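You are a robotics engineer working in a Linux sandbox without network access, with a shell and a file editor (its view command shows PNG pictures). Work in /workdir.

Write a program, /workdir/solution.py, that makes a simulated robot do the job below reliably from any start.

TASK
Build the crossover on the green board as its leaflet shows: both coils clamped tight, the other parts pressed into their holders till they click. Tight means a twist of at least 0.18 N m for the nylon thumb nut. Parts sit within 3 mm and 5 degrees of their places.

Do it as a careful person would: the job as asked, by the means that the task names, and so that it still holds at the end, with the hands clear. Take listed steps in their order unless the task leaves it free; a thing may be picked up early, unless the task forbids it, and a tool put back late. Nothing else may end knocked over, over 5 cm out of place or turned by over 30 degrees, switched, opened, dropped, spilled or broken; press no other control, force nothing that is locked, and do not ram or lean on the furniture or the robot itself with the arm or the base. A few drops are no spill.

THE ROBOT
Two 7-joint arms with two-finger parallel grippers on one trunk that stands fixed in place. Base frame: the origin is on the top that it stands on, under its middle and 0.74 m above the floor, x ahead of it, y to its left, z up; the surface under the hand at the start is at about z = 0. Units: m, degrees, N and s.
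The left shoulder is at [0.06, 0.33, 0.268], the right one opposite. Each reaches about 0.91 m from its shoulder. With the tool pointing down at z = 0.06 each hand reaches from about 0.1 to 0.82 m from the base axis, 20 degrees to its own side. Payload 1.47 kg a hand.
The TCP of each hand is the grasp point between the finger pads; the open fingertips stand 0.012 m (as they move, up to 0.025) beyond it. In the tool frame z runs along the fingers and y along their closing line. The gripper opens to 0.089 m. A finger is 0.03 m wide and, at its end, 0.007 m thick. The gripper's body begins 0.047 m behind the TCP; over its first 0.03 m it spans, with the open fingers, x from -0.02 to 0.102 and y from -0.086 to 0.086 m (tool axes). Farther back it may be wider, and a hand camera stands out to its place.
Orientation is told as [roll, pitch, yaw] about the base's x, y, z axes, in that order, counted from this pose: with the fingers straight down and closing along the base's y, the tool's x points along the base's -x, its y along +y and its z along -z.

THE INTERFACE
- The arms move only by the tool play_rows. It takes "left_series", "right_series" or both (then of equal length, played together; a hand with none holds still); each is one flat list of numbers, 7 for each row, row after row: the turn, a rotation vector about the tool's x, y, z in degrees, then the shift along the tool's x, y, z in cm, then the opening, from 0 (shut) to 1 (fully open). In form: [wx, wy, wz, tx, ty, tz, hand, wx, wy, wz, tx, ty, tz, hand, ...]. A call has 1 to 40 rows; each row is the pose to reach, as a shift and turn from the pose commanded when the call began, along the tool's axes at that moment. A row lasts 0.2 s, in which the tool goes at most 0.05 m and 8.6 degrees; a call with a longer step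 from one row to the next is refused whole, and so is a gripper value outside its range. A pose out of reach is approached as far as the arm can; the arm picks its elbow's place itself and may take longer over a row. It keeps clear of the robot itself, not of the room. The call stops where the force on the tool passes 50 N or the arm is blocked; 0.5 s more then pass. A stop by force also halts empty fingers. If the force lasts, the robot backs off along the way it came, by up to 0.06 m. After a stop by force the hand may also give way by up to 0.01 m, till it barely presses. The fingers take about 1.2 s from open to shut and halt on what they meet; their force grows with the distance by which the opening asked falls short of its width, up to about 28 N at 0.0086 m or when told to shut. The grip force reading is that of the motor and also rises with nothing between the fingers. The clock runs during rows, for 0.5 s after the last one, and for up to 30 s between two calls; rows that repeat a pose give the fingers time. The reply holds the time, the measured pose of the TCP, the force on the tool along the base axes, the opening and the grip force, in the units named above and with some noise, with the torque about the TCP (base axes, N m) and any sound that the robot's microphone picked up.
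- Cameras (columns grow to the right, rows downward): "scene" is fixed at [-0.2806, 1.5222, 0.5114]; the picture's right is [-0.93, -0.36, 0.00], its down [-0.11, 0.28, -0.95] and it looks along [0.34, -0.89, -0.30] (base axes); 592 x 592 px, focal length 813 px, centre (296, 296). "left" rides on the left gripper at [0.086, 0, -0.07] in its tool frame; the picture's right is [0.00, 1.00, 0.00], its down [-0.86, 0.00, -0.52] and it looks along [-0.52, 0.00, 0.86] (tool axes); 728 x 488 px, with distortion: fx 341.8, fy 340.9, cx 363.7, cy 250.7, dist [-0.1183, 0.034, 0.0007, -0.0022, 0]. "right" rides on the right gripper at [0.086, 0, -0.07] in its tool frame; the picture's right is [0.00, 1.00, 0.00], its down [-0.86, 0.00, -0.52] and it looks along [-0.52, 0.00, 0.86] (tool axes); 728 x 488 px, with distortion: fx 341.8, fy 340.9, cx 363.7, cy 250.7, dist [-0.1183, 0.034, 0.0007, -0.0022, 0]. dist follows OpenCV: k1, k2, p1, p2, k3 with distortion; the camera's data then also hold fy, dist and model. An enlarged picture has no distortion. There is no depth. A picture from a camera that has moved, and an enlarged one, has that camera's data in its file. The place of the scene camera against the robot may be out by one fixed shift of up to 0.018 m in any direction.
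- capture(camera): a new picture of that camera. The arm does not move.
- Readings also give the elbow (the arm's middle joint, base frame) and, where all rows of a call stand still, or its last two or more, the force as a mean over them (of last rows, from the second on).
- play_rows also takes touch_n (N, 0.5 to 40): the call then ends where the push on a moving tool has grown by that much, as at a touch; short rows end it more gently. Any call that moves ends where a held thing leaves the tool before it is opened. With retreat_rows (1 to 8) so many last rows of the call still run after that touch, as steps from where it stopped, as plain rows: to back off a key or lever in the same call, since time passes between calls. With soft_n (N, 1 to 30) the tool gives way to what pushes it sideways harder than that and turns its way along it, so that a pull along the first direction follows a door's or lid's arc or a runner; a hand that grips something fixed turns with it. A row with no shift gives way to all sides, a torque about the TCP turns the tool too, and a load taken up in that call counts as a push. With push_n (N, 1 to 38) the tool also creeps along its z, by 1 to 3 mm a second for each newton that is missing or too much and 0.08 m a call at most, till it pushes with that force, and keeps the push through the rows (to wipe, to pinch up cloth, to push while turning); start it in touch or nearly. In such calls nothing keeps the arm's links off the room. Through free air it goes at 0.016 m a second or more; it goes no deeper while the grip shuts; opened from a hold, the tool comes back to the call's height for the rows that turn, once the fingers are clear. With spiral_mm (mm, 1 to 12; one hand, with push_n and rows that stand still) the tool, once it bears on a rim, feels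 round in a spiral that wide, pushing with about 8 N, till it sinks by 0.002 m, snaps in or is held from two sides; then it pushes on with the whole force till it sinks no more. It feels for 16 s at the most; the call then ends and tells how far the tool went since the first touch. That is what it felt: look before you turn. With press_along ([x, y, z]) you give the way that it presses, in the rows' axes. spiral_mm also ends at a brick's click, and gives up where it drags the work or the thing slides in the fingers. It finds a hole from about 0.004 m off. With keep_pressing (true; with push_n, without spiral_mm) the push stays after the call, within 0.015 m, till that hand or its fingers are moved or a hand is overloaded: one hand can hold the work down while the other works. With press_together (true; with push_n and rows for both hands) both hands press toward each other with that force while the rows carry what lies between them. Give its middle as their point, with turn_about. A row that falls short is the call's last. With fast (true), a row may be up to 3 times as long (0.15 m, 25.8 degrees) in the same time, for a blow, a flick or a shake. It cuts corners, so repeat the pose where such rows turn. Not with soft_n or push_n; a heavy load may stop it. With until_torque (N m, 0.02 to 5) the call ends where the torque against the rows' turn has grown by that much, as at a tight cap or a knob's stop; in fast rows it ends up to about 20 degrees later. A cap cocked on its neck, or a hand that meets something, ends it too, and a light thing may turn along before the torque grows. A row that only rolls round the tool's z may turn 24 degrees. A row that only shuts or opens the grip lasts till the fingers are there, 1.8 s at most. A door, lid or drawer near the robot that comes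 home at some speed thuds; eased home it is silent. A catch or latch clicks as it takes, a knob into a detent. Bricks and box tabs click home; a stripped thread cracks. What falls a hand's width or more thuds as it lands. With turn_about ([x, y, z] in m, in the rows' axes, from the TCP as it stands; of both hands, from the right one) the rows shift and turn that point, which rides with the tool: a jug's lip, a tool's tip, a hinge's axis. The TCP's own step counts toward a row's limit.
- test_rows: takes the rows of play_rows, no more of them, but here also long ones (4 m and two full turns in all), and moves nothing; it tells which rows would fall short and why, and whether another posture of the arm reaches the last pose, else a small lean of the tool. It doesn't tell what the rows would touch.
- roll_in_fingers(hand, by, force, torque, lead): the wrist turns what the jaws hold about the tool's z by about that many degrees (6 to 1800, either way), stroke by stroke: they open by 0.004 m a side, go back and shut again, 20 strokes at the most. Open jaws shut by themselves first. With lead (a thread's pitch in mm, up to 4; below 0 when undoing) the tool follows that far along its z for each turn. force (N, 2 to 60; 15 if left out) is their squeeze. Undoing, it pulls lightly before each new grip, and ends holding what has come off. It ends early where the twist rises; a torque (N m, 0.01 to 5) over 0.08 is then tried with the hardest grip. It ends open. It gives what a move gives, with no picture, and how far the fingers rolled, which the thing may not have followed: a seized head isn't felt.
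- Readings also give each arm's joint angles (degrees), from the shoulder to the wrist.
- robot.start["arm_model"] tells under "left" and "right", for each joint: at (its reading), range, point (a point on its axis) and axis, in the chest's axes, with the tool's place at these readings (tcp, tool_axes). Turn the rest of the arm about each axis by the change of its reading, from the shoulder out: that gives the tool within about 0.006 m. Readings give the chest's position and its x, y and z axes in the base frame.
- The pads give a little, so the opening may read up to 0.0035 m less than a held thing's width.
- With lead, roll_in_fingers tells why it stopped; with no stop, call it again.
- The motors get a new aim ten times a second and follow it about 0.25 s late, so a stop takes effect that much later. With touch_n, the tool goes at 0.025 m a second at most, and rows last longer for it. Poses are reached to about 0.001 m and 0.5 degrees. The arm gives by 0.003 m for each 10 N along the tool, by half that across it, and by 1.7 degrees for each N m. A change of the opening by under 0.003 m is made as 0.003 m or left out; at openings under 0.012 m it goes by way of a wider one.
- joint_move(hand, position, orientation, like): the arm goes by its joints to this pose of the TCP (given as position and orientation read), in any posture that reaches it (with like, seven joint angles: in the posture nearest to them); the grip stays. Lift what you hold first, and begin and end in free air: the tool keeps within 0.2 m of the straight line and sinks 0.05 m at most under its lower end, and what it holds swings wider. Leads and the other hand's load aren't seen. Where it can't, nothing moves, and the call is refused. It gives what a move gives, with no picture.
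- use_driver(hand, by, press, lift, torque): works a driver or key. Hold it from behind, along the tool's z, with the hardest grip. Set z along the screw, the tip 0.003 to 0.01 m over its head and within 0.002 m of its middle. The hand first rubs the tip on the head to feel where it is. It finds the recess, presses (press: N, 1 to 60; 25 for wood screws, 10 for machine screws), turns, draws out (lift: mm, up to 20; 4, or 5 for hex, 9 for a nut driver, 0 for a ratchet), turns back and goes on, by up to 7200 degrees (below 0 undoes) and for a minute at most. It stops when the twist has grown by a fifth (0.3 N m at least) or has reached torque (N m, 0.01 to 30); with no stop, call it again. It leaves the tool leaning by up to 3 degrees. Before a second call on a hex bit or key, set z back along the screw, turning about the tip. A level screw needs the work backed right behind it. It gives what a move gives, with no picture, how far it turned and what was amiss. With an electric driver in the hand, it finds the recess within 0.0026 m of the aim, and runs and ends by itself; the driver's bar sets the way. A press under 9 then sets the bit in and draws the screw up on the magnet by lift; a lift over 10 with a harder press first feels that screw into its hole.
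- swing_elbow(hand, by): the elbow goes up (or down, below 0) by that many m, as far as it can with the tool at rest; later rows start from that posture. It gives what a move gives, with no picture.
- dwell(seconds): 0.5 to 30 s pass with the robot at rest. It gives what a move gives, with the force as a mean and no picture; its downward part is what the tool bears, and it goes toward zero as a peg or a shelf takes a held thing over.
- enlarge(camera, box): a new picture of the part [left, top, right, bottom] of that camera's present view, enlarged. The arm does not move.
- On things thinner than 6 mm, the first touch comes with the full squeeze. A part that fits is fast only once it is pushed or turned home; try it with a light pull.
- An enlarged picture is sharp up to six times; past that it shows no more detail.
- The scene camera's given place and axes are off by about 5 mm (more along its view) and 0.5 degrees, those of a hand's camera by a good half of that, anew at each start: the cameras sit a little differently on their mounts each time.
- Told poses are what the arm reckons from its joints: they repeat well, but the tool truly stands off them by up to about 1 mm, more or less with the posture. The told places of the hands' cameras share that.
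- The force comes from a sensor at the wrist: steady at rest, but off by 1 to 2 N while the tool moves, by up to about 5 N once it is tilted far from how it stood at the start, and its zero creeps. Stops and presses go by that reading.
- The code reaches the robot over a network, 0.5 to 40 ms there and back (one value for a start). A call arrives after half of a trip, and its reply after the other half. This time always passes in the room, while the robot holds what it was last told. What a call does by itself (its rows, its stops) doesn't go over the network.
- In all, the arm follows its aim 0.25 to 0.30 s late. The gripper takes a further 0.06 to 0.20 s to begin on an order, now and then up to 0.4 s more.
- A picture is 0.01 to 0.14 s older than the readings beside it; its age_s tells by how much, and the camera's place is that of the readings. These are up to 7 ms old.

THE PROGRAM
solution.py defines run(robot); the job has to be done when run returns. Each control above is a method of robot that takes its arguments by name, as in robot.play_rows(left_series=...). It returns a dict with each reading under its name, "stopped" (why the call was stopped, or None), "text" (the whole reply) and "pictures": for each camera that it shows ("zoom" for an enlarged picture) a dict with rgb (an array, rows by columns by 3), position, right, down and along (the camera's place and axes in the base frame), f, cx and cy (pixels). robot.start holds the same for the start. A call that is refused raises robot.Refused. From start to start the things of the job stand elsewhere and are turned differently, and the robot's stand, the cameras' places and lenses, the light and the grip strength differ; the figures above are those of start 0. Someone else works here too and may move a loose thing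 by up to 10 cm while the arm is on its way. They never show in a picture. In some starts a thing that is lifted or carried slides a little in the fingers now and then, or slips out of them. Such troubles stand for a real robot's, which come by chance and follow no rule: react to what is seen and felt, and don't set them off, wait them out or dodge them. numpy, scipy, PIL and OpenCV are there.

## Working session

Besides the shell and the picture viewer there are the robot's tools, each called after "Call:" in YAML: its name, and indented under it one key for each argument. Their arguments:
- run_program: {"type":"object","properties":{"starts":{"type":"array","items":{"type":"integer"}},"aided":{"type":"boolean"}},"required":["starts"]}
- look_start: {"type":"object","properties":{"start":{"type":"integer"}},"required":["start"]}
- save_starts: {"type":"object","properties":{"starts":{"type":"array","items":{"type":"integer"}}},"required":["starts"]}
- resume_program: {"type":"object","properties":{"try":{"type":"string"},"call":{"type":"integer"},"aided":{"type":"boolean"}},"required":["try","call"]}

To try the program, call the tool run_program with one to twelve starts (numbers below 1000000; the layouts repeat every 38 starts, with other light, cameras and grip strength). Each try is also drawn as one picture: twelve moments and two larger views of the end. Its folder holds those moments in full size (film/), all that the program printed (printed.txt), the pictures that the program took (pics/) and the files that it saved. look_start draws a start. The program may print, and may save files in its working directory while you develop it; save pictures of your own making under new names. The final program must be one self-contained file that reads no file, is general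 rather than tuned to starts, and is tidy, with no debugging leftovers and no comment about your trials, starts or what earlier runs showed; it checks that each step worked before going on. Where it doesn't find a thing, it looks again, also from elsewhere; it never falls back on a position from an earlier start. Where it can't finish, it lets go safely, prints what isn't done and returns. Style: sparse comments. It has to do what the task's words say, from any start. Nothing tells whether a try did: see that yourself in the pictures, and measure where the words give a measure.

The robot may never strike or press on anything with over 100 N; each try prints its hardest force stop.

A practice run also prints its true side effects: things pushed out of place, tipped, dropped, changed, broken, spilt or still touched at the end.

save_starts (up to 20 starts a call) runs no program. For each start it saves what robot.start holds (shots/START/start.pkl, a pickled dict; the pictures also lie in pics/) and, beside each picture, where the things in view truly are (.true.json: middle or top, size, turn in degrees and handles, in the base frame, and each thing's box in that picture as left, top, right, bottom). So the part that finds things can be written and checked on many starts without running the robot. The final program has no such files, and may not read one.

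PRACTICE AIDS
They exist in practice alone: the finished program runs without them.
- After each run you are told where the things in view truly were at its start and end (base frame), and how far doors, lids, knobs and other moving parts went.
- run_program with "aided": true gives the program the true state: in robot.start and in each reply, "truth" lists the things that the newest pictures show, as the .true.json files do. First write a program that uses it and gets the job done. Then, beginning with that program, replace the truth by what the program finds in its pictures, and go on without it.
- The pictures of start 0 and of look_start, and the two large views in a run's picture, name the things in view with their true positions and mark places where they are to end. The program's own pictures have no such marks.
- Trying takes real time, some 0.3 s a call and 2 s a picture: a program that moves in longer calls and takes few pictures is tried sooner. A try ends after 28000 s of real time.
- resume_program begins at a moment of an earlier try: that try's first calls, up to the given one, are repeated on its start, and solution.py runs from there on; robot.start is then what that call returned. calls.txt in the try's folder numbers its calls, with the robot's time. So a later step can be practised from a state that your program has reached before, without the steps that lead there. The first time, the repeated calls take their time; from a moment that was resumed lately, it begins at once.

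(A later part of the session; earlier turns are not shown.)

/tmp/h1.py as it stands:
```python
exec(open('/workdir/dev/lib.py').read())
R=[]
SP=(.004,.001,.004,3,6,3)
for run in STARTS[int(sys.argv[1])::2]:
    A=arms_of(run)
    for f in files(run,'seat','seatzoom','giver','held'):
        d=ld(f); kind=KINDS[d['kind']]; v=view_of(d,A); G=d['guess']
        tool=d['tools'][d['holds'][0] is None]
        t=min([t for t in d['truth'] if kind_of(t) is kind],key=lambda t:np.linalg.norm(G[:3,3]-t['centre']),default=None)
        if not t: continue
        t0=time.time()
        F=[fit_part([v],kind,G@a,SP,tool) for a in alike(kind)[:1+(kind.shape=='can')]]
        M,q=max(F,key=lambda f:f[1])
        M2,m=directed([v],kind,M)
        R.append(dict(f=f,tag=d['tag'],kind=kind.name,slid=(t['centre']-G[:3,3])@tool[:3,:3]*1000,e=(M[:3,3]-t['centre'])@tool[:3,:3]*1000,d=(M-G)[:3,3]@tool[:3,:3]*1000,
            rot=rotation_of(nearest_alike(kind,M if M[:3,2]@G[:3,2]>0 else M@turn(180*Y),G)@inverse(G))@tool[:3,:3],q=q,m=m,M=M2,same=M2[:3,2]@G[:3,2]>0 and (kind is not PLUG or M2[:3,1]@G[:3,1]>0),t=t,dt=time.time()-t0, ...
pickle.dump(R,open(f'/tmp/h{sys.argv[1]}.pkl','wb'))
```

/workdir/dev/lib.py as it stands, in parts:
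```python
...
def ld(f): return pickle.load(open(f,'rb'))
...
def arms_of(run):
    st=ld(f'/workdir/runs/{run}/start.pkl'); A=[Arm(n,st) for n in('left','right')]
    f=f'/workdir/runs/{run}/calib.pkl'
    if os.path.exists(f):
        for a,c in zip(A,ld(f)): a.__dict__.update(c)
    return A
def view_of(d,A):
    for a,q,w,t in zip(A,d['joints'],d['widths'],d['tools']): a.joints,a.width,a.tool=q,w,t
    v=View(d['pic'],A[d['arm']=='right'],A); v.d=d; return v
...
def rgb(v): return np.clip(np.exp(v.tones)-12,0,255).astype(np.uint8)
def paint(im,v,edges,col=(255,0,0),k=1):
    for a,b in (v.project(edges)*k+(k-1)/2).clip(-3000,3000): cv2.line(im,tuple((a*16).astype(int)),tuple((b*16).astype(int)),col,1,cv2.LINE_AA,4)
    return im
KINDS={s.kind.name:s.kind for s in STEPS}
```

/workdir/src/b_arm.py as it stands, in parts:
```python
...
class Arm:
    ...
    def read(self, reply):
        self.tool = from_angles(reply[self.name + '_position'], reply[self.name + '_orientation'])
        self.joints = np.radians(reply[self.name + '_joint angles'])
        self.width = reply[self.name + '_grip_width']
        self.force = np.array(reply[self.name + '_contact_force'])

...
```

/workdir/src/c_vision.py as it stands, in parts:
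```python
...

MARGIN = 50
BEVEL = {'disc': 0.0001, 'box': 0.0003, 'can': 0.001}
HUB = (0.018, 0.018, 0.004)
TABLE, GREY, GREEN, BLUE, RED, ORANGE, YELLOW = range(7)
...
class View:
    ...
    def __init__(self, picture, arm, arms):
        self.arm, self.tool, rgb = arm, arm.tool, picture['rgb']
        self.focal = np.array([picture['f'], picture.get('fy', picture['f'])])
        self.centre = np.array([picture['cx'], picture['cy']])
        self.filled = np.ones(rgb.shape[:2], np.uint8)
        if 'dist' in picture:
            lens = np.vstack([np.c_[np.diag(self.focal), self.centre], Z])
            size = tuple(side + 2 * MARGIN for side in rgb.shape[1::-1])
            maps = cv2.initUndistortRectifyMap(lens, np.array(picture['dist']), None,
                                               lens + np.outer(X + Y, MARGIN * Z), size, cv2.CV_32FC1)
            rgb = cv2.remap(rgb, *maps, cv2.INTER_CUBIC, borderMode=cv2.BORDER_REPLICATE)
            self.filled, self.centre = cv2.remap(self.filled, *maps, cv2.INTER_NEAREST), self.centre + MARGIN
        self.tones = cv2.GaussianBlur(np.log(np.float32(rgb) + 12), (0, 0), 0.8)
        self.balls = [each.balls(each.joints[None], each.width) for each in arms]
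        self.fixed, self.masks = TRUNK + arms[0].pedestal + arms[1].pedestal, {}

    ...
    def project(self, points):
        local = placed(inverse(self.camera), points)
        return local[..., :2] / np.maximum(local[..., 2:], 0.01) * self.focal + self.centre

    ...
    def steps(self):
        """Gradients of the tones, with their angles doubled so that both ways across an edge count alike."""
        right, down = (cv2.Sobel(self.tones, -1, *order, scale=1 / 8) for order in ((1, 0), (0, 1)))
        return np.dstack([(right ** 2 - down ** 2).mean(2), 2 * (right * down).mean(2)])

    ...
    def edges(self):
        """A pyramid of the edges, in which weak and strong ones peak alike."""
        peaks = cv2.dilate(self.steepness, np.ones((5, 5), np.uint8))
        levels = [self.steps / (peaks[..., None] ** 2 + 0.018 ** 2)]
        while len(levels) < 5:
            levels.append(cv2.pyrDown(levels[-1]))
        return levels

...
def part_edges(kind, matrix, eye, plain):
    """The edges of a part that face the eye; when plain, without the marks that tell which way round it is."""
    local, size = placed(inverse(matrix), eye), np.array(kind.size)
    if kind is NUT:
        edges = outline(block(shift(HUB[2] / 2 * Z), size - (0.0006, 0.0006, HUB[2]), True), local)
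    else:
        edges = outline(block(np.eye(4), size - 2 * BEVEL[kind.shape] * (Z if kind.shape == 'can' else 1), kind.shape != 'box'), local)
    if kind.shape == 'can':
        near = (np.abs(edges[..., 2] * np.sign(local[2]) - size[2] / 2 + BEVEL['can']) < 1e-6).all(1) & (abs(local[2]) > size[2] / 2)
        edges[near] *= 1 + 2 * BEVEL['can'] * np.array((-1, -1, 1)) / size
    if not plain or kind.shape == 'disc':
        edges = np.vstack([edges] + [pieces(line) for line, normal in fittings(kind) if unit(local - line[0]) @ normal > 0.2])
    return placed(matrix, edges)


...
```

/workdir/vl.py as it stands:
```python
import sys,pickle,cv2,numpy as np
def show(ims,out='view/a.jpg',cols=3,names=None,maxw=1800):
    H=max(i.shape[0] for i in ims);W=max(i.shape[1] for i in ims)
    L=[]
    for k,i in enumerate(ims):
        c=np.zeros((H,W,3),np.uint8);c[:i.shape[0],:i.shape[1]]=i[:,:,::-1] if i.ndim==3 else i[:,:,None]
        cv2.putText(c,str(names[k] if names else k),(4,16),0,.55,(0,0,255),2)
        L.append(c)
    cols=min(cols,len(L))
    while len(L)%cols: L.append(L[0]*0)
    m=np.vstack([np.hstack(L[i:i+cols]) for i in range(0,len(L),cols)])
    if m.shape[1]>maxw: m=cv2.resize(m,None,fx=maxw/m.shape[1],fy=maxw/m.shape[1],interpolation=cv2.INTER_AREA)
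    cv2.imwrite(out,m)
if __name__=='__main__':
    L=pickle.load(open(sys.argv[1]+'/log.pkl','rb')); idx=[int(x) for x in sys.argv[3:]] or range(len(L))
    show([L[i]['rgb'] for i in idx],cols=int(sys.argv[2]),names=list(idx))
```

```bash
cd /workdir && sed -i "s/'box': 0.0003, 'can': 0.001}/'box': 0.00023, 'can': 0.001}/; s/size - (0.0006, 0.0006, HUB\[2\])/size - (0.001, 0.001, HUB[2])/" src/c_vision.py && (python3 /tmp/h1.py 0 & python3 /tmp/h1.py 1; wait) && cat > /tmp/h4.py <<'E'
exec(open('/workdir/dev/lib.py').read())
R=ld('/tmp/h0.pkl')+ld('/tmp/h1.pkl')
ims=[];names=[]
for o in R:
    if o['tag']=='seatzoom' or (np.linalg.norm(o['e'])<2.8 and np.linalg.norm(o['rot'])<5.5): continue
    k=KINDS[o['kind']]; d=ld(o['f']); v=view_of(d,arms_of(o['f'].split('/')[3])); G=d['guess']
    im=cv2.resize(rgb(v),None,fx=2,fy=2,interpolation=cv2.INTER_CUBIC); im=(255*(im/255)**.6).astype(np.uint8)
    paint(im,v,part_edges(k,o['M'],v.eye,False)[1::2],(0,255,0),k=2)
    c=v.project(o['M'][:3,3])*2
    im=cv2.getRectSubPix(im,(270,330),(float(c[0]),float(c[1]))).copy(); names.append('%s/%s q%.0f'%(o['f'].split('/')[3][9:],o['f'].split('/')[-1][:-4],o['q']*100))
    for j,(n,x) in enumerate((('e',o['e']),('slid',o['slid']),('rot',o['rot']))): cv2.putText(im,n+str(x.round().astype(int)),(3,290+j*17),0,.5,(255,255,0),1)
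    ims.append(im)
print(len(ims));show(ims,'view/a.jpg',7,names,2000)
E
python3 /tmp/h4.py
```

```text
29
```

View /workdir/view/a.jpg

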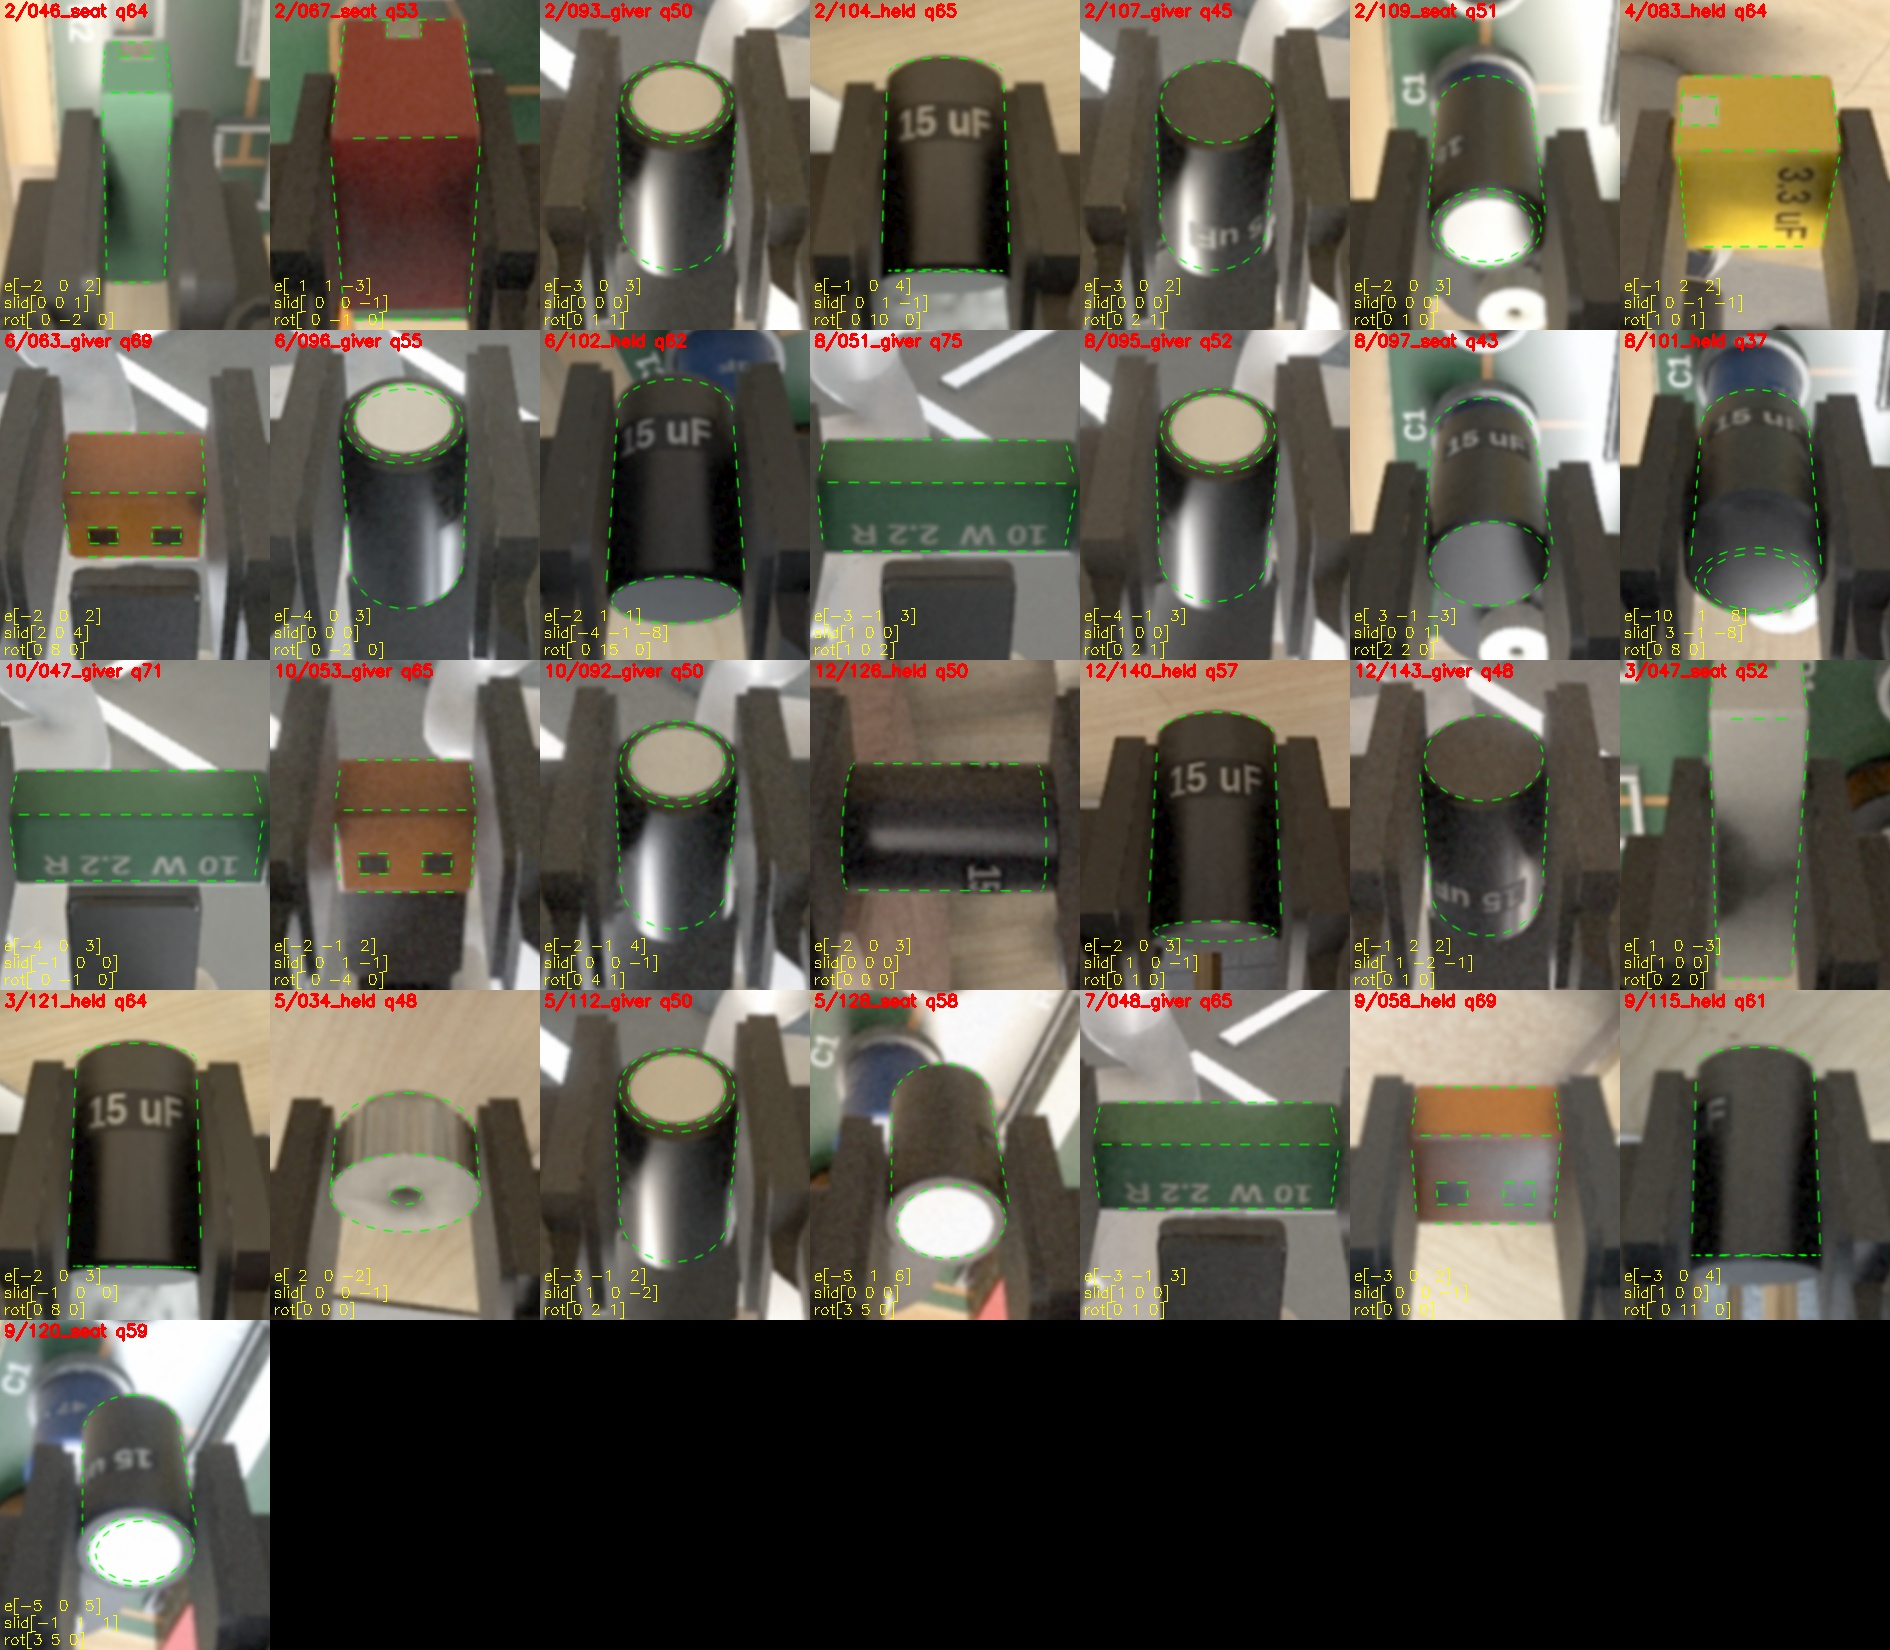

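```bash
cd /workdir && cat > /tmp/h5.py <<'E'
exec(open('/workdir/dev/lib.py').read())
np.set_printoptions(precision=1,floatmode='fixed',sign=' ')
R=ld('/tmp/h0.pkl')+ld('/tmp/h1.pkl')
for o in R:
    if np.linalg.norm(o['slid'])>2.2 or o['tag']=='seatzoom' and np.linalg.norm(o['e'])>3:
        d=ld(o['f']); tool=d['tools'][d['holds'][0] is None]
        print('%-24s %-16s'%(o['f'].split('/')[3][9:]+'/'+o['f'].split('/')[-1][:-4],o['kind']),'slid',o['slid'],'down',-tool[2,:3],'e',o['e'],'rot',o['rot'],'tilt true',o['t']['tilt'],'fit %.0f'%o['tilt'],'q%.2f'%o['q'])
E
python3 /tmp/h5.py
```

```text
0/049_seat               green resistor   slid [-1.2 -0.2  2.8] down [-0.0 -0.0  1.0] e [-0.8  0.0  1.0] rot [-0.0 -1.0  0.3] tilt true 0 fit 1 q0.63
0/050_seatzoom           green resistor   slid [-1.2 -0.2  2.8] down [-0.0 -0.0  1.0] e [ 2.1  0.3 -2.0] rot [ 0.4  0.5 -0.2] tilt true 0 fit 1 q0.52
0/096_seat               black capacitor  slid [-0.4 -0.1 -7.7] down [-0.0  0.0  1.0] e [-1.8  0.0  0.6] rot [ 0.0  0.8 -0.0] tilt true 179 fit 179 q0.52
0/097_seatzoom           black capacitor  slid [-0.4 -0.1 -7.7] down [-0.0  0.0  1.0] e [-1.0 -0.0 -0.3] rot [-0.1  0.5 -0.0] tilt true 179 fit 179 q0.54
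0/098_held               black capacitor  slid [ 0.5  0.3 -5.1] down [-0.0 -0.0  1.0] e [-2.4 -0.3  1.3] rot [-0.7  1.0  0.0] tilt true 179 fit 179 q0.53
2/047_seatzoom           green resistor   slid [ 0.4 -0.0  0.8] down [-0.0  0.0  1.0] e [-1.9  0.2  3.0] rot [ 1.3  4.2  0.1] tilt true 0 fit 4 q0.59
2/052_seat               plug             slid [ 0.4  0.6  4.0] down [ 0.0  0.0  1.0] e [-1.3 -0.4  0.9] rot [-0.1  2.8  0.3] tilt true 0 fit 3 q0.65
2/053_seatzoom           plug             slid [ 0.4  0.6  4.0] down [ 0.0  0.0  1.0] e [-0.7 -0.3  0.1] rot [ 0.7  1.9  0.1] tilt true 0 fit 2 q0.58
2/065_giver              red capacitor    slid [-0.0  0.1  2.3] down [ 1.0  0.0 -0.0] e [-1.4 -0.0  1.0] rot [ 1.2  2.4  0.7] tilt true 2 fit 2 q0.77
2/097_seat               black capacitor  slid [ 0.6 -0.0 -9.0] down [-0.0 -0.0  1.0] e [-0.1  0.1  0.1] rot [ 1.0 -1.1 -0.0] tilt true 179 fit 179 q0.51
2/098_seatzoom           black capacitor  slid [ 0.6 -0.0 -9.0] down [-0.0 -0.0  1.0] e [-3.6  0.3 22.8] rot [ 0.0 -7.8 -0.0] tilt true 179 fit 172 q0.40
2/099_held               black capacitor  slid [ 0.8 -0.1 -7.6] down [-0.0 -0.0  1.0] e [-0.2  0.3  0.8] rot [ 0.4 -0.3 -0.0] tilt true 180 fit 180 q0.52
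2/110_seatzoom           black capacitor  slid [-0.4  0.3 -0.1] down [-0.0 -0.0  1.0] e [-2.8 -0.2  4.3] rot [ 0.3  1.6  0.0] tilt true 1 fit 178 q0.56
4/092_held               blue capacitor   slid [ 1.5 -0.6 14.9] down [-0.0  0.0  1.0] e [-1.5  1.6  0.1] rot [-0.2  0.0  0.5] tilt true 92 fit 90 q0.61
4/101_held               blue capacitor   slid [-1.1 -0.7 -7.1] down [ 0.0  0.0  1.0] e [ 0.8  0.9 -0.4] rot [ 0.2  1.3  0.0] tilt true 179 fit 179 q0.59
4/119_seat               black capacitor  slid [ -2.1   0.0 -11.9] down [ 0.0  0.0  1.0] e [-0.8  0.1 -0.2] rot [ 0.5  2.9 -0.0] tilt true 178 fit 177 q0.56
4/120_seatzoom           black capacitor  slid [ -2.1   0.0 -11.9] down [ 0.0  0.0  1.0] e [ 0.1  0.1 -1.0] rot [ 0.4  2.7 -0.0] tilt true 178 fit 178 q0.50
4/121_held               black capacitor  slid [-0.6 -0.4 -5.1] down [-0.0 -0.0  1.0] e [-0.9  0.5  0.5] rot [-0.1  1.0  0.0] tilt true 179 fit 179 q0.54
6/063_giver              plug             slid [ 1.7  0.1  3.7] down [ 1.0  0.0  0.0] e [-2.4 -0.4  1.7] rot [ 0.0  8.2 -0.0] tilt true 9 fit 8 q0.69
6/072_giver              red capacitor    slid [ 2.6 -0.1  1.4] down [ 1.0 -0.0  0.0] e [-0.6 -0.1  0.4] rot [ 0.2 -1.2  0.3] tilt true 1 fit 1 q0.76
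6/074_seat               red capacitor    slid [ 0.0  0.3  2.2] down [ 0.0 -0.0  1.0] e [ 1.0  0.4 -1.6] rot [-0.4  1.6 -0.2] tilt true 0 fit 1 q0.58
6/075_seatzoom           red capacitor    slid [ 0.0  0.3  2.2] down [ 0.0 -0.0  1.0] e [-0.2  0.3 -0.7] rot [ 0.3  1.0  0.5] tilt true 0 fit 1 q0.60
6/098_seat               black capacitor  slid [ 0.1  0.2  3.3] down [-0.0  0.0  1.0] e [-0.4  0.3 -0.1] rot [-0.4  1.5  0.0] tilt true 179 fit 178 q0.51
6/099_seatzoom           black capacitor  slid [ 0.1  0.2  3.3] down [-0.0  0.0  1.0] e [ 0.1  0.3 -0.9] rot [-0.1  1.0  0.0] tilt true 179 fit 179 q0.58
6/100_seat               black capacitor  slid [ -2.2  -0.2 -12.8] down [-0.0 -0.0  1.0] e [-0.2  0.6  0.7] rot [ 0.2  2.4 -0.0] tilt true 178 fit 178 q0.59
6/101_seatzoom           black capacitor  slid [ -2.2  -0.2 -12.8] down [-0.0 -0.0  1.0] e [ 0.3  0.6  0.0] rot [ 0.3  1.9 -0.0] tilt true 178 fit 178 q0.55
6/102_held               black capacitor  slid [-3.5 -0.5 -8.1] down [-0.0 -0.0  1.0] e [-1.9  0.9  0.8] rot [ 0.2 15.2 -0.0] tilt true 164 fit 165 q0.62
8/030_seat               small coil       slid [-0.9  0.3  6.7] down [ 0.0 -0.0  1.0] e [ 0.1 -0.4  0.5] rot [ 0.2 -2.8 -0.0] tilt true 0 fit 3 q0.59
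8/031_seatzoom           small coil       slid [-0.9  0.3  6.7] down [ 0.0 -0.0  1.0] e [ 0.5 -0.3  0.2] rot [-0.0 -2.9  0.0] tilt true 0 fit 3 q0.55
8/099_seat               black capacitor  slid [  1.4   0.1 -11.0] down [-0.0 -0.0  1.0] e [-0.6 -0.2  0.6] rot [ 0.6 -2.5 -0.0] tilt true 178 fit 178 q0.51
8/100_seatzoom           black capacitor  slid [  1.4   0.1 -11.0] down [-0.0 -0.0  1.0] e [-5.5 -0.0 25.9] rot [-0.7 -7.0 -0.0] tilt true 178 fit 173 q0.39
8/101_held               black capacitor  slid [ 2.7 -0.8 -7.6] down [-0.0  0.0  1.0] e [-10.2   0.9   8.1] rot [ 0.1  7.8  0.0] tilt true 169 fit 8 q0.37
10/049_seat              green resistor   slid [ 0.5  1.1  2.6] down [-0.0 -0.0  1.0] e [ 0.7 -1.2 -1.1] rot [-0.1  0.4  0.7] tilt true 1 fit 0 q0.43
10/050_seatzoom          green resistor   slid [ 1.5  1.1  2.6] down [-0.0 -0.0  1.0] e [-1.9 -1.0  0.3] rot [ 0.8 -0.1  0.6] tilt true 1 fit 1 q0.44
10/074_giver             yellow capacitor slid [ 3.8  0.2  0.3] down [ 1.0 -0.0  0.0] e [ 0.0 -0.4 -0.3] rot [ 0.3  2.1  0.5] tilt true 2 fit 2 q0.68
10/096_seat              black capacitor  slid [ 1.1 -0.0 -7.6] down [ 0.0 -0.0  1.0] e [-0.6  0.0  0.2] rot [ 0.5 -1.2 -0.0] tilt true 179 fit 179 q0.56
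10/097_seatzoom          black capacitor  slid [ 1.1 -0.0 -7.6] down [ 0.0 -0.0  1.0] e [ 0.0  0.1 -0.4] rot [ 0.3 -1.2 -0.0] tilt true 179 fit 179 q0.55
10/098_held              black capacitor  slid [ 0.8 -0.1 -4.9] down [ 0.0 -0.0  1.0] e [-1.1  0.1  2.0] rot [ 0.6 -0.3 -0.0] tilt true 180 fit 179 q0.55
12/042_seat              white resistor   slid [ 1.9 -0.1  1.1] down [-0.0  0.0  1.0] e [-0.4  0.6 -0.1] rot [ 0.6 -1.0  0.5] tilt true 1 fit 1 q0.58
12/043_seatzoom          white resistor   slid [ 1.9 -0.1  1.1] down [-0.0  0.0  1.0] e [ 0.7  1.1 -2.0] rot [ 0.1  2.0 -0.2] tilt true 1 fit 2 q0.50
12/050_seat              green resistor   slid [ 1.9 -0.7 -1.9] down [-0.0 -0.0  1.0] e [-0.7  1.2  0.5] rot [ 0.2  5.4  0.2] tilt true 6 fit 5 q0.58
12/051_seatzoom          green resistor   slid [ 1.9 -0.7 -1.9] down [-0.0 -0.0  1.0] e [-1.6  1.3  3.1] rot [ 0.8  8.0  0.6] tilt true 6 fit 8 q0.51
12/133_seat              black capacitor  slid [  1.6  -0.1 -12.2] down [-0.0 -0.0  1.0] e [ 0.4  0.8  0.3] rot [-0.0 -0.9  0.0] tilt true 179 fit 179 q0.56
12/134_seatzoom          black capacitor  slid [  1.6  -0.1 -12.2] down [-0.0 -0.0  1.0] e [-1.7  0.6 23.1] rot [-3.5 -0.9  0.0] tilt true 179 fit 176 q0.29
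12/135_held              black capacitor  slid [ 0.0 -0.0 -3.0] down [-0.0 -0.0  1.0] e [ 0.6  0.7 -0.1] rot [ 0.0 -0.1  0.0] tilt true 180 fit 180 q0.53
1/047_giver              green resistor   slid [-1.3 -0.4  2.2] down [ 1.0 -0.0 -0.0] e [-0.3  0.5 -1.1] rot [ 0.4  2.5  0.4] tilt true 1 fit 3 q0.72
1/089_seat               blue capacitor   slid [-0.1  0.9 -7.4] down [-0.0 -0.0  1.0] e [-0.7 -0.7  0.1] rot [ 0.2  0.8 -0.0] tilt true 179 fit 179 q0.61
1/090_seatzoom           blue capacitor   slid [-0.8  0.1 -7.4] down [-0.0 -0.0  1.0] e [-0.0  0.1 -0.1] rot [ 0.4  0.8 -0.0] tilt true 179 fit 179 q0.66
1/091_held               blue capacitor   slid [-1.0 -0.3 -6.2] down [-0.0 -0.0  1.0] e [-0.3  0.5  0.1] rot [-0.0  0.2  0.0] tilt true 180 fit 180 q0.64
3/063_seatzoom           plug             slid [ 0.6 -0.5 -0.5] down [-0.0 -0.0  1.0] e [-3.0  0.7  1.6] rot [ 1.3  0.1  0.0] tilt true 1 fit 1 q0.53
3/094_seat               blue capacitor   slid [-2.2  0.1 -5.9] down [ 0.0 -0.0  1.0] e [ 0.3  0.3 -0.4] rot [-0.2  0.8  0.0] tilt true 180 fit 179 q0.55
3/095_seatzoom           blue capacitor   slid [-2.2  0.1 -5.9] down [ 0.0 -0.0  1.0] e [ 0.4  0.3 -0.6] rot [-0.0  0.7  0.0] tilt true 180 fit 179 q0.60
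3/096_held               blue capacitor   slid [-2.2 -0.0 -7.7] down [ 0.0 -0.0  1.0] e [-0.0  0.4 -0.4] rot [ 0.0  0.6  0.0] tilt true 180 fit 179 q0.56
3/114_seat               black capacitor  slid [  1.0  -0.4 -10.7] down [-0.0 -0.0  1.0] e [-0.5  0.4  0.5] rot [ 0.1 -0.7  0.0] tilt true 179 fit 180 q0.54
3/115_seatzoom           black capacitor  slid [  1.0  -0.4 -10.7] down [-0.0 -0.0  1.0] e [ 0.1  0.4 -0.1] rot [ 0.1 -0.8 -0.0] tilt true 179 fit 179 q0.52
3/116_held               black capacitor  slid [ 0.8  0.0 -3.0] down [ 0.0 -0.0  1.0] e [-0.4 -0.0 -1.1] rot [ 0.1 -0.5 -0.0] tilt true 179 fit 179 q0.53
5/037_seat               thumb nut        slid [-0.3  0.4 -3.6] down [-0.0  0.0  1.0] e [-1.5 -0.1  0.2] rot [-1.1 -2.0 -0.0] tilt true 0 fit 2 q0.28
5/038_seatzoom           thumb nut        slid [-0.3  0.4 -3.6] down [-0.0  0.0  1.0] e [-1.2 -0.1  0.0] rot [-1.5 -1.4  0.0] tilt true 0 fit 2 q0.34
5/096_seat               blue capacitor   slid [ 0.1 -0.1 -5.3] down [-0.0  0.0  1.0] e [-0.5 -0.3  0.3] rot [ 0.4 -0.2  0.0] tilt true 180 fit 179 q0.57
5/097_seatzoom           blue capacitor   slid [ 0.1 -0.1 -5.3] down [-0.0  0.0  1.0] e [-0.1 -0.0 -0.4] rot [ 0.1  0.1  0.0] tilt true 180 fit 180 q0.62
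5/098_held               blue capacitor   slid [-0.7 -0.0 -3.8] down [ 0.0 -0.0  1.0] e [-0.1 -0.2 -0.2] rot [-0.1  0.0  0.0] tilt true 180 fit 180 q0.58
5/116_seat               black capacitor  slid [ -0.2  -0.2 -10.7] down [-0.0 -0.0  1.0] e [ 0.2 -0.1 -1.2] rot [ 0.8 -2.2  0.0] tilt true 179 fit 178 q0.55
5/117_seatzoom           black capacitor  slid [ -0.2  -0.2 -11.7] down [-0.0 -0.0  1.0] e [ 0.6  0.1 -0.6] rot [ 0.4 -1.9  0.0] tilt true 179 fit 178 q0.54
5/118_held               black capacitor  slid [ 0.5 -0.4 -6.1] down [-0.0  0.0  1.0] e [-0.5  0.2 -0.4] rot [ 0.5 -0.8 -0.0] tilt true 180 fit 179 q0.56
7/074_seat               yellow capacitor slid [-0.3 -0.1  3.9] down [-0.0 -0.0  1.0] e [-0.1 -0.0  0.9] rot [ 0.5 -0.8  0.6] tilt true 0 fit 1 q0.65
7/075_seatzoom           yellow capacitor slid [-0.3 -0.1  3.9] down [-0.0 -0.0  1.0] e [ 0.4  0.1 -0.1] rot [ 0.8  1.6  0.4] tilt true 0 fit 2 q0.66
7/082_seat               blue capacitor   slid [-2.7 -0.7 -9.9] down [-0.0  0.0  1.0] e [-0.5  0.4 -0.5] rot [-0.4  1.1 -0.0] tilt true 179 fit 179 q0.61
7/083_seatzoom           blue capacitor   slid [-2.7 -0.7 -9.9] down [-0.0  0.0  1.0] e [-0.4  0.5 -0.7] rot [-0.3  0.7  0.0] tilt true 179 fit 179 q0.64
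7/084_held               blue capacitor   slid [-2.8 -0.6 -9.4] down [ 0.0 -0.0  1.0] e [-0.0  0.3  0.1] rot [-0.5  0.5  0.0] tilt true 180 fit 179 q0.65
7/094_seat               blue capacitor   slid [-0.2 -0.0  3.9] down [-0.0 -0.0  1.0] e [-1.0 -0.3  0.1] rot [ 0.1  0.2 -0.0] tilt true 0 fit 0 q0.60
7/095_seatzoom           blue capacitor   slid [-0.2 -0.0  3.9] down [-0.0 -0.0  1.0] e [-0.3 -0.2 -0.6] rot [-0.2  0.0 -0.0] tilt true 0 fit 0 q0.62
7/102_seat               black capacitor  slid [  2.0  -0.2 -12.3] down [-0.0 -0.0  1.0] e [-0.7  0.2  0.1] rot [ 0.5 -1.6 -0.0] tilt true 178 fit 178 q0.51
7/103_seatzoom           black capacitor  slid [  2.0  -0.2 -12.3] down [-0.0 -0.0  1.0] e [-0.1  0.2 -0.5] rot [ 0.1 -1.7  0.0] tilt true 178 fit 178 q0.51
7/104_held               black capacitor  slid [ 0.4 -0.1 -4.4] down [-0.0 -0.0  1.0] e [-0.0  0.2  0.2] rot [-0.1  0.5  0.0] tilt true 180 fit 179 q0.52
9/034_seat               thumb nut        slid [-2.5  0.4 -8.6] down [-0.0 -0.0  1.0] e [-0.3 -0.7 -0.0] rot [-1.2 -1.3  0.0] tilt true 0 fit 2 q0.41
9/035_seatzoom           thumb nut        slid [-2.5  0.4 -8.6] down [-0.0 -0.0  1.0] e [-0.3 -0.4  7.4] rot [ -0.5 -12.7   0.0] tilt true 0 fit 12 q0.29
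9/049_seatzoom           white resistor   slid [-1.3  0.1  0.2] down [-0.0  0.0  1.0] e [ 1.7 -0.5 -2.7] rot [-0.3  2.8  0.4] tilt true 0 fit 3 q0.41
9/054_seat               green resistor   slid [-2.8 -0.1  2.6] down [ 0.0  0.0  1.0] e [-1.4 -0.2  1.5] rot [ 0.5 -3.1  0.3] tilt true 1 fit 3 q0.67
9/055_seatzoom           green resistor   slid [-2.8 -0.1  2.6] down [ 0.0  0.0  1.0] e [-1.1 -0.1  1.0] rot [ 0.6 -2.7 -0.2] tilt true 1 fit 3 q0.58
9/108_seat               black capacitor  slid [ -0.5   0.3 -11.4] down [-0.0 -0.0  1.0] e [-0.9 -0.5 -0.4] rot [ 0.3 -0.3  0.0] tilt true 180 fit 180 q0.56
9/109_seatzoom           black capacitor  slid [ -0.5   0.3 -11.4] down [-0.0 -0.0  1.0] e [ 0.4 -0.9 17.1] rot [-0.7 -5.2  0.0] tilt true 180 fit 175 q0.35
9/110_held               black capacitor  slid [ 0.1  0.4 -5.4] down [-0.0 -0.0  1.0] e [-1.1 -0.5  0.3] rot [ 0.4 -0.2  0.0] tilt true 180 fit 180 q0.51
```

```bash
cd /workdir && cp src/c_vision.py /tmp/c_vision_v1.py && python3 - <<'E'
p='/workdir/src/c_vision.py'; s=open(p).read()
s=s.replace("""        self.tones = cv2.GaussianBlur(np.log(np.float32(rgb) + 12), (0, 0), 0.8)
""","""        self.values = cv2.GaussianBlur(np.float32(rgb) + 12, (0, 0), 0.8)
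        self.tones = np.log(self.values)
""")
s=s.replace("""        right, down = (cv2.Sobel(self.tones, -1, *order, scale=1 / 8) for order in ((1, 0), (0, 1)))
""","""        level = cv2.dilate(self.values, NEAR) + cv2.erode(self.values, NEAR)
        right, down = (cv2.Sobel(self.values, -1, *order, scale=1 / 4) / level for order in ((1, 0), (0, 1)))
""")
s=s.replace("cv2.dilate(self.steepness, np.ones((5, 5), np.uint8))","cv2.dilate(self.steepness, NEAR)")
s=s.replace("MARGIN = 50\n","MARGIN = 50\nNEAR = np.ones((5, 5), np.uint8)\n")
open(p,'w').write(s)
E
(python3 /tmp/h1.py 0 & python3 /tmp/h1.py 1; wait); python3 /tmp/h2.py | grep -v "^taker"; python3 /tmp/h4.py
```

```text
0.10419931596155324
seat
  large coil        13 e [-0.0  0.0 -0.7] sd [ 0.4  0.6  0.3] max [ 1.1  1.4  0.8] rot [-0.0 -0.3 -0.0] [ 0.1  0.8  0.0] q [ 52  57] m 
  small coil        14 e [ 0.0 -0.2 -0.2] sd [ 0.5  0.6  0.5] max [ 1.1  1.3  1.1] rot [-0.1 -2.8  0.0] [ 0.2  1.2  0.0] q [ 54  59] m 
  thumb nut         28 e [-0.5 -0.1 -0.5] sd [ 0.8  0.5  0.6] max [ 2.5  1.8  1.9] rot [-0.2 -1.5  0.0] [ 0.8  0.6  0.0] q [ 26  40] m 
  white resistor    13 e [-0.2 -0.1 -0.8] sd [ 0.5  0.7  0.9] max [ 1.0  1.7  2.9] rot [ 0.3 -0.6  0.2] [ 0.3  1.0  0.2] q [ 53  57] m [ 6.0  6.0  7.0]
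  green resistor    15 e [-0.7  0.0  0.6] sd [ 1.0  0.8  1.2] max [ 2.3  1.5  2.7] rot [ 0.6 -1.0  0.1] [ 0.5  2.1  0.4] q [ 42  61] m [ 4.0  5.0  5.0]
  plug              24 e [-0.8 -0.1  0.2] sd [ 0.5  0.5  0.5] max [ 1.6  1.6  1.2] rot [ 0.4  1.9  0.3] [ 0.9  0.7  0.4] q [ 58  67] m [-0.0  0.0  0.0]
  red capacitor     12 e [-0.2  0.0 -0.4] sd [ 0.6  0.5  1.0] max [ 1.2  1.2  3.3] rot [ 0.2 -0.2  0.3] [ 0.4  0.8  0.5] q [ 52  59] m [ 8.0  9.0  9.0]
  yellow capacitor  12 e [-0.5 -0.1 -0.2] sd [ 1.0  0.7  0.7] max [ 1.8  1.9  1.3] rot [ 0.7  0.6  0.5] [ 1.1  1.4  0.4] q [ 63  68] m [ 8.0  8.0  8.0]
  blue capacitor    21 e [ 0.1  0.1 -0.5] sd [ 0.4  0.4  0.4] max [ 0.9  0.8  1.5] rot [ 0.0  0.3  0.0] [ 0.7  0.4  0.0] q [ 56  60] m [-40.0 -40.0 -39.0]
  black capacitor   30 e [-0.3  0.1 -0.1] sd [ 1.1  0.5  0.8] max [ 3.4  0.9  2.9] rot [ 0.4  0.1 -0.0] [ 0.9  1.6  0.0] q [ 45  53] m [-44.0 -44.0 -43.0]
seatzoom
  large coil        13 e [ 0.3 -0.0 -1.0] sd [ 0.4  0.6  0.3] max [ 0.9  1.3  1.7] rot [-0.1  0.1 -0.0] [ 0.1  0.6  0.0] q [ 41  58] m 
  small coil        14 e [ 0.4 -0.1 -0.7] sd [ 0.5  0.6  0.5] max [ 1.4  1.4  1.5] rot [-0.0 -0.1  0.0] [ 0.1  1.4  0.0] q [ 51  55] m 
  thumb nut         28 e [-0.8  0.0 -0.1] sd [ 0.9  0.6  1.6] max [ 2.8  2.0  7.4] rot [ 0.7 -1.8  0.0] [ 1.0  2.1  0.0] q [ 27  32] m 
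  white resistor    13 e [ 0.4  0.0 -1.6] sd [ 1.0  0.7  1.3] max [ 1.6  1.4  2.4] rot [ 0.3  1.6 -0.1] [ 0.4  1.4  0.5] q [ 40  48] m [ 2.0  3.0  4.0]
  green resistor    15 e [-0.5  0.1  0.3] sd [ 1.1  0.8  1.6] max [ 2.3  1.7  3.0] rot [ 0.4  0.8 -0.2] [ 0.5  2.0  0.4] q [ 46  52] m [ 4.0  4.0  5.0]
  plug              24 e [-0.6  0.1  0.1] sd [ 0.7  0.5  0.7] max [ 2.9  1.5  1.5] rot [ 0.7  1.6  0.2] [ 0.8  0.6  0.2] q [ 52  60] m [ 0.0  0.0  0.0]
  red capacitor     12 e [-0.3  0.2 -0.7] sd [ 0.3  0.5  0.4] max [ 0.6  1.1  1.2] rot [ 0.5  0.5  0.4] [ 0.4  0.5  0.2] q [ 52  57] m [ 8.0  9.0  9.0]
  yellow capacitor  12 e [-0.4  0.1 -0.3] sd [ 0.5  0.6  0.4] max [ 1.0  1.7  0.9] rot [ 1.0  1.2  0.2] [ 1.0  1.0  0.1] q [ 61  66] m [ 7.0  7.0  8.0]
  blue capacitor    21 e [ 0.1  0.1 -0.6] sd [ 0.4  0.4  0.4] max [ 0.9  0.8  1.7] rot [ 0.1  0.1 -0.0] [ 0.7  0.3  0.0] q [ 61  64] m [-41.0 -40.0 -39.0]
  black capacitor   30 e [-0.0  0.1 -0.6] sd [ 1.3  0.4  7.7] max [  5.4   1.0  25.7] rot [ 0.1 -0.1 -0.0] [ 0.8  2.4  0.0] q [ 24  55] m [-43.0 -42.0 -42.0]
giver
  white resistor    13 e [-0.3 -0.0 -0.4] sd [ 0.6  0.4  0.4] max [ 1.5  1.0  1.0] rot [-0.1  0.6 -0.2] [ 1.4  1.8  1.2] q [ 59  66] m [ 36.0  38.0  40.0]
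  green resistor    12 e [-0.6  0.0 -0.0] sd [ 1.0  0.4  1.5] max [ 3.5  0.9  2.9] rot [ 0.0  1.0 -0.3] [ 1.4  1.8  0.8] q [ 57  66] m [ 26.0  35.0  35.0]
  plug              24 e [-0.8 -0.1 -0.3] sd [ 0.8  0.5  0.9] max [ 2.4  1.3  1.9] rot [ 0.2 -0.4  0.2] [ 0.7  2.8  0.6] q [ 62  69] m [ 14.0  15.0  16.0]
  red capacitor     12 e [-1.0 -0.0  0.4] sd [ 0.4  0.6  0.5] max [ 1.6  1.6  1.3] rot [ 0.6 -0.4  0.6] [ 1.1  1.2  0.6] q [ 59  67] m [ 22.0  23.0  25.0]
  yellow capacitor  12 e [-0.4 -0.1 -0.5] sd [ 0.6  0.8  0.8] max [ 1.8  2.4  1.5] rot [ 0.4  1.0  0.5] [ 0.5  1.9  0.7] q [ 63  70] m [ 21.0  22.0  23.0]
  blue capacitor    16 e [-0.0  0.2 -0.2] sd [ 0.4  0.5  0.5] max [ 0.9  1.4  1.5] rot [-0.0 -0.3 -0.3] [ 0.0  0.8  0.3] q [ 54  59] m [-37.0 -33.0 -31.0]
  black capacitor   19 e [-1.5 -0.2  0.8] sd [ 1.3  0.7  1.5] max [ 4.3  2.3  3.9] rot [ 0.0 -0.4 -0.1] [ 0.0  2.3  0.8] q [ 46  50] m [-34.0 -33.0 -33.0]
held
  thumb nut          7 e [ 0.7 -0.3 -1.6] sd [ 1.3  0.4  0.9] max [ 3.2  1.0  2.7] rot [ 0.0 -1.2  0.0] [ 0.4  1.0  0.1] q [ 30  41] m 
  white resistor     3 e [-1.1  0.3 -0.1] sd [ 1.4  0.7  0.5] max [ 1.7  0.9  1.0] rot [ 0.2  0.0  0.2] [ 0.2  0.8  0.3] q [ 60  62] m [ 31.0  47.0  50.0]
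  green resistor     2 e [ 0.6  0.8 -0.3] sd [ 0.1  0.5  0.5] max [ 0.7  1.3  0.8] rot [ 0.1  3.2 -0.1] [ 0.1  2.3  0.1] q [ 57  58] m [  6.0  48.0]
  plug              13 e [-0.7 -0.1  0.7] sd [ 0.6  0.5  0.6] max [ 2.0  1.0  1.6] rot [ 0.1 -0.1  0.2] [ 0.4  1.4  0.3] q [ 62  70] m [ 4.0  5.0  5.0]
  red capacitor      5 e [ 0.1  0.1 -0.5] sd [ 0.3  0.4  0.5] max [ 0.5  0.9  1.4] rot [ 0.2 -0.4  0.0] [ 0.3  0.8  0.4] q [ 66  72] m [  2.0  24.0  31.0]
  yellow capacitor   2 e [-0.7  1.3  1.6] sd [ 0.3  0.3  0.1] max [ 1.0  1.6  1.6] rot [ 0.6 -0.4  0.6] [ 0.5  0.3  0.4] q [ 64  65] m [ 15.0  31.0]
  blue capacitor    16 e [ 0.0  0.3 -0.3] sd [ 0.7  0.5  0.7] max [ 1.3  1.5  1.6] rot [-0.0  0.1  0.0] [ 0.2  1.7  0.1] q [ 48  62] m [-31.0 -30.0 -30.0]
  black capacitor   23 e [-0.8  0.2  0.1] sd [ 2.1  0.4  2.1] max [ 10.1   0.9   8.0] rot [ 0.0  0.2 -0.0] [ 0.3  4.5  0.3] q [ 37  55] m [-36.0 -36.0 -35.0]
28
```

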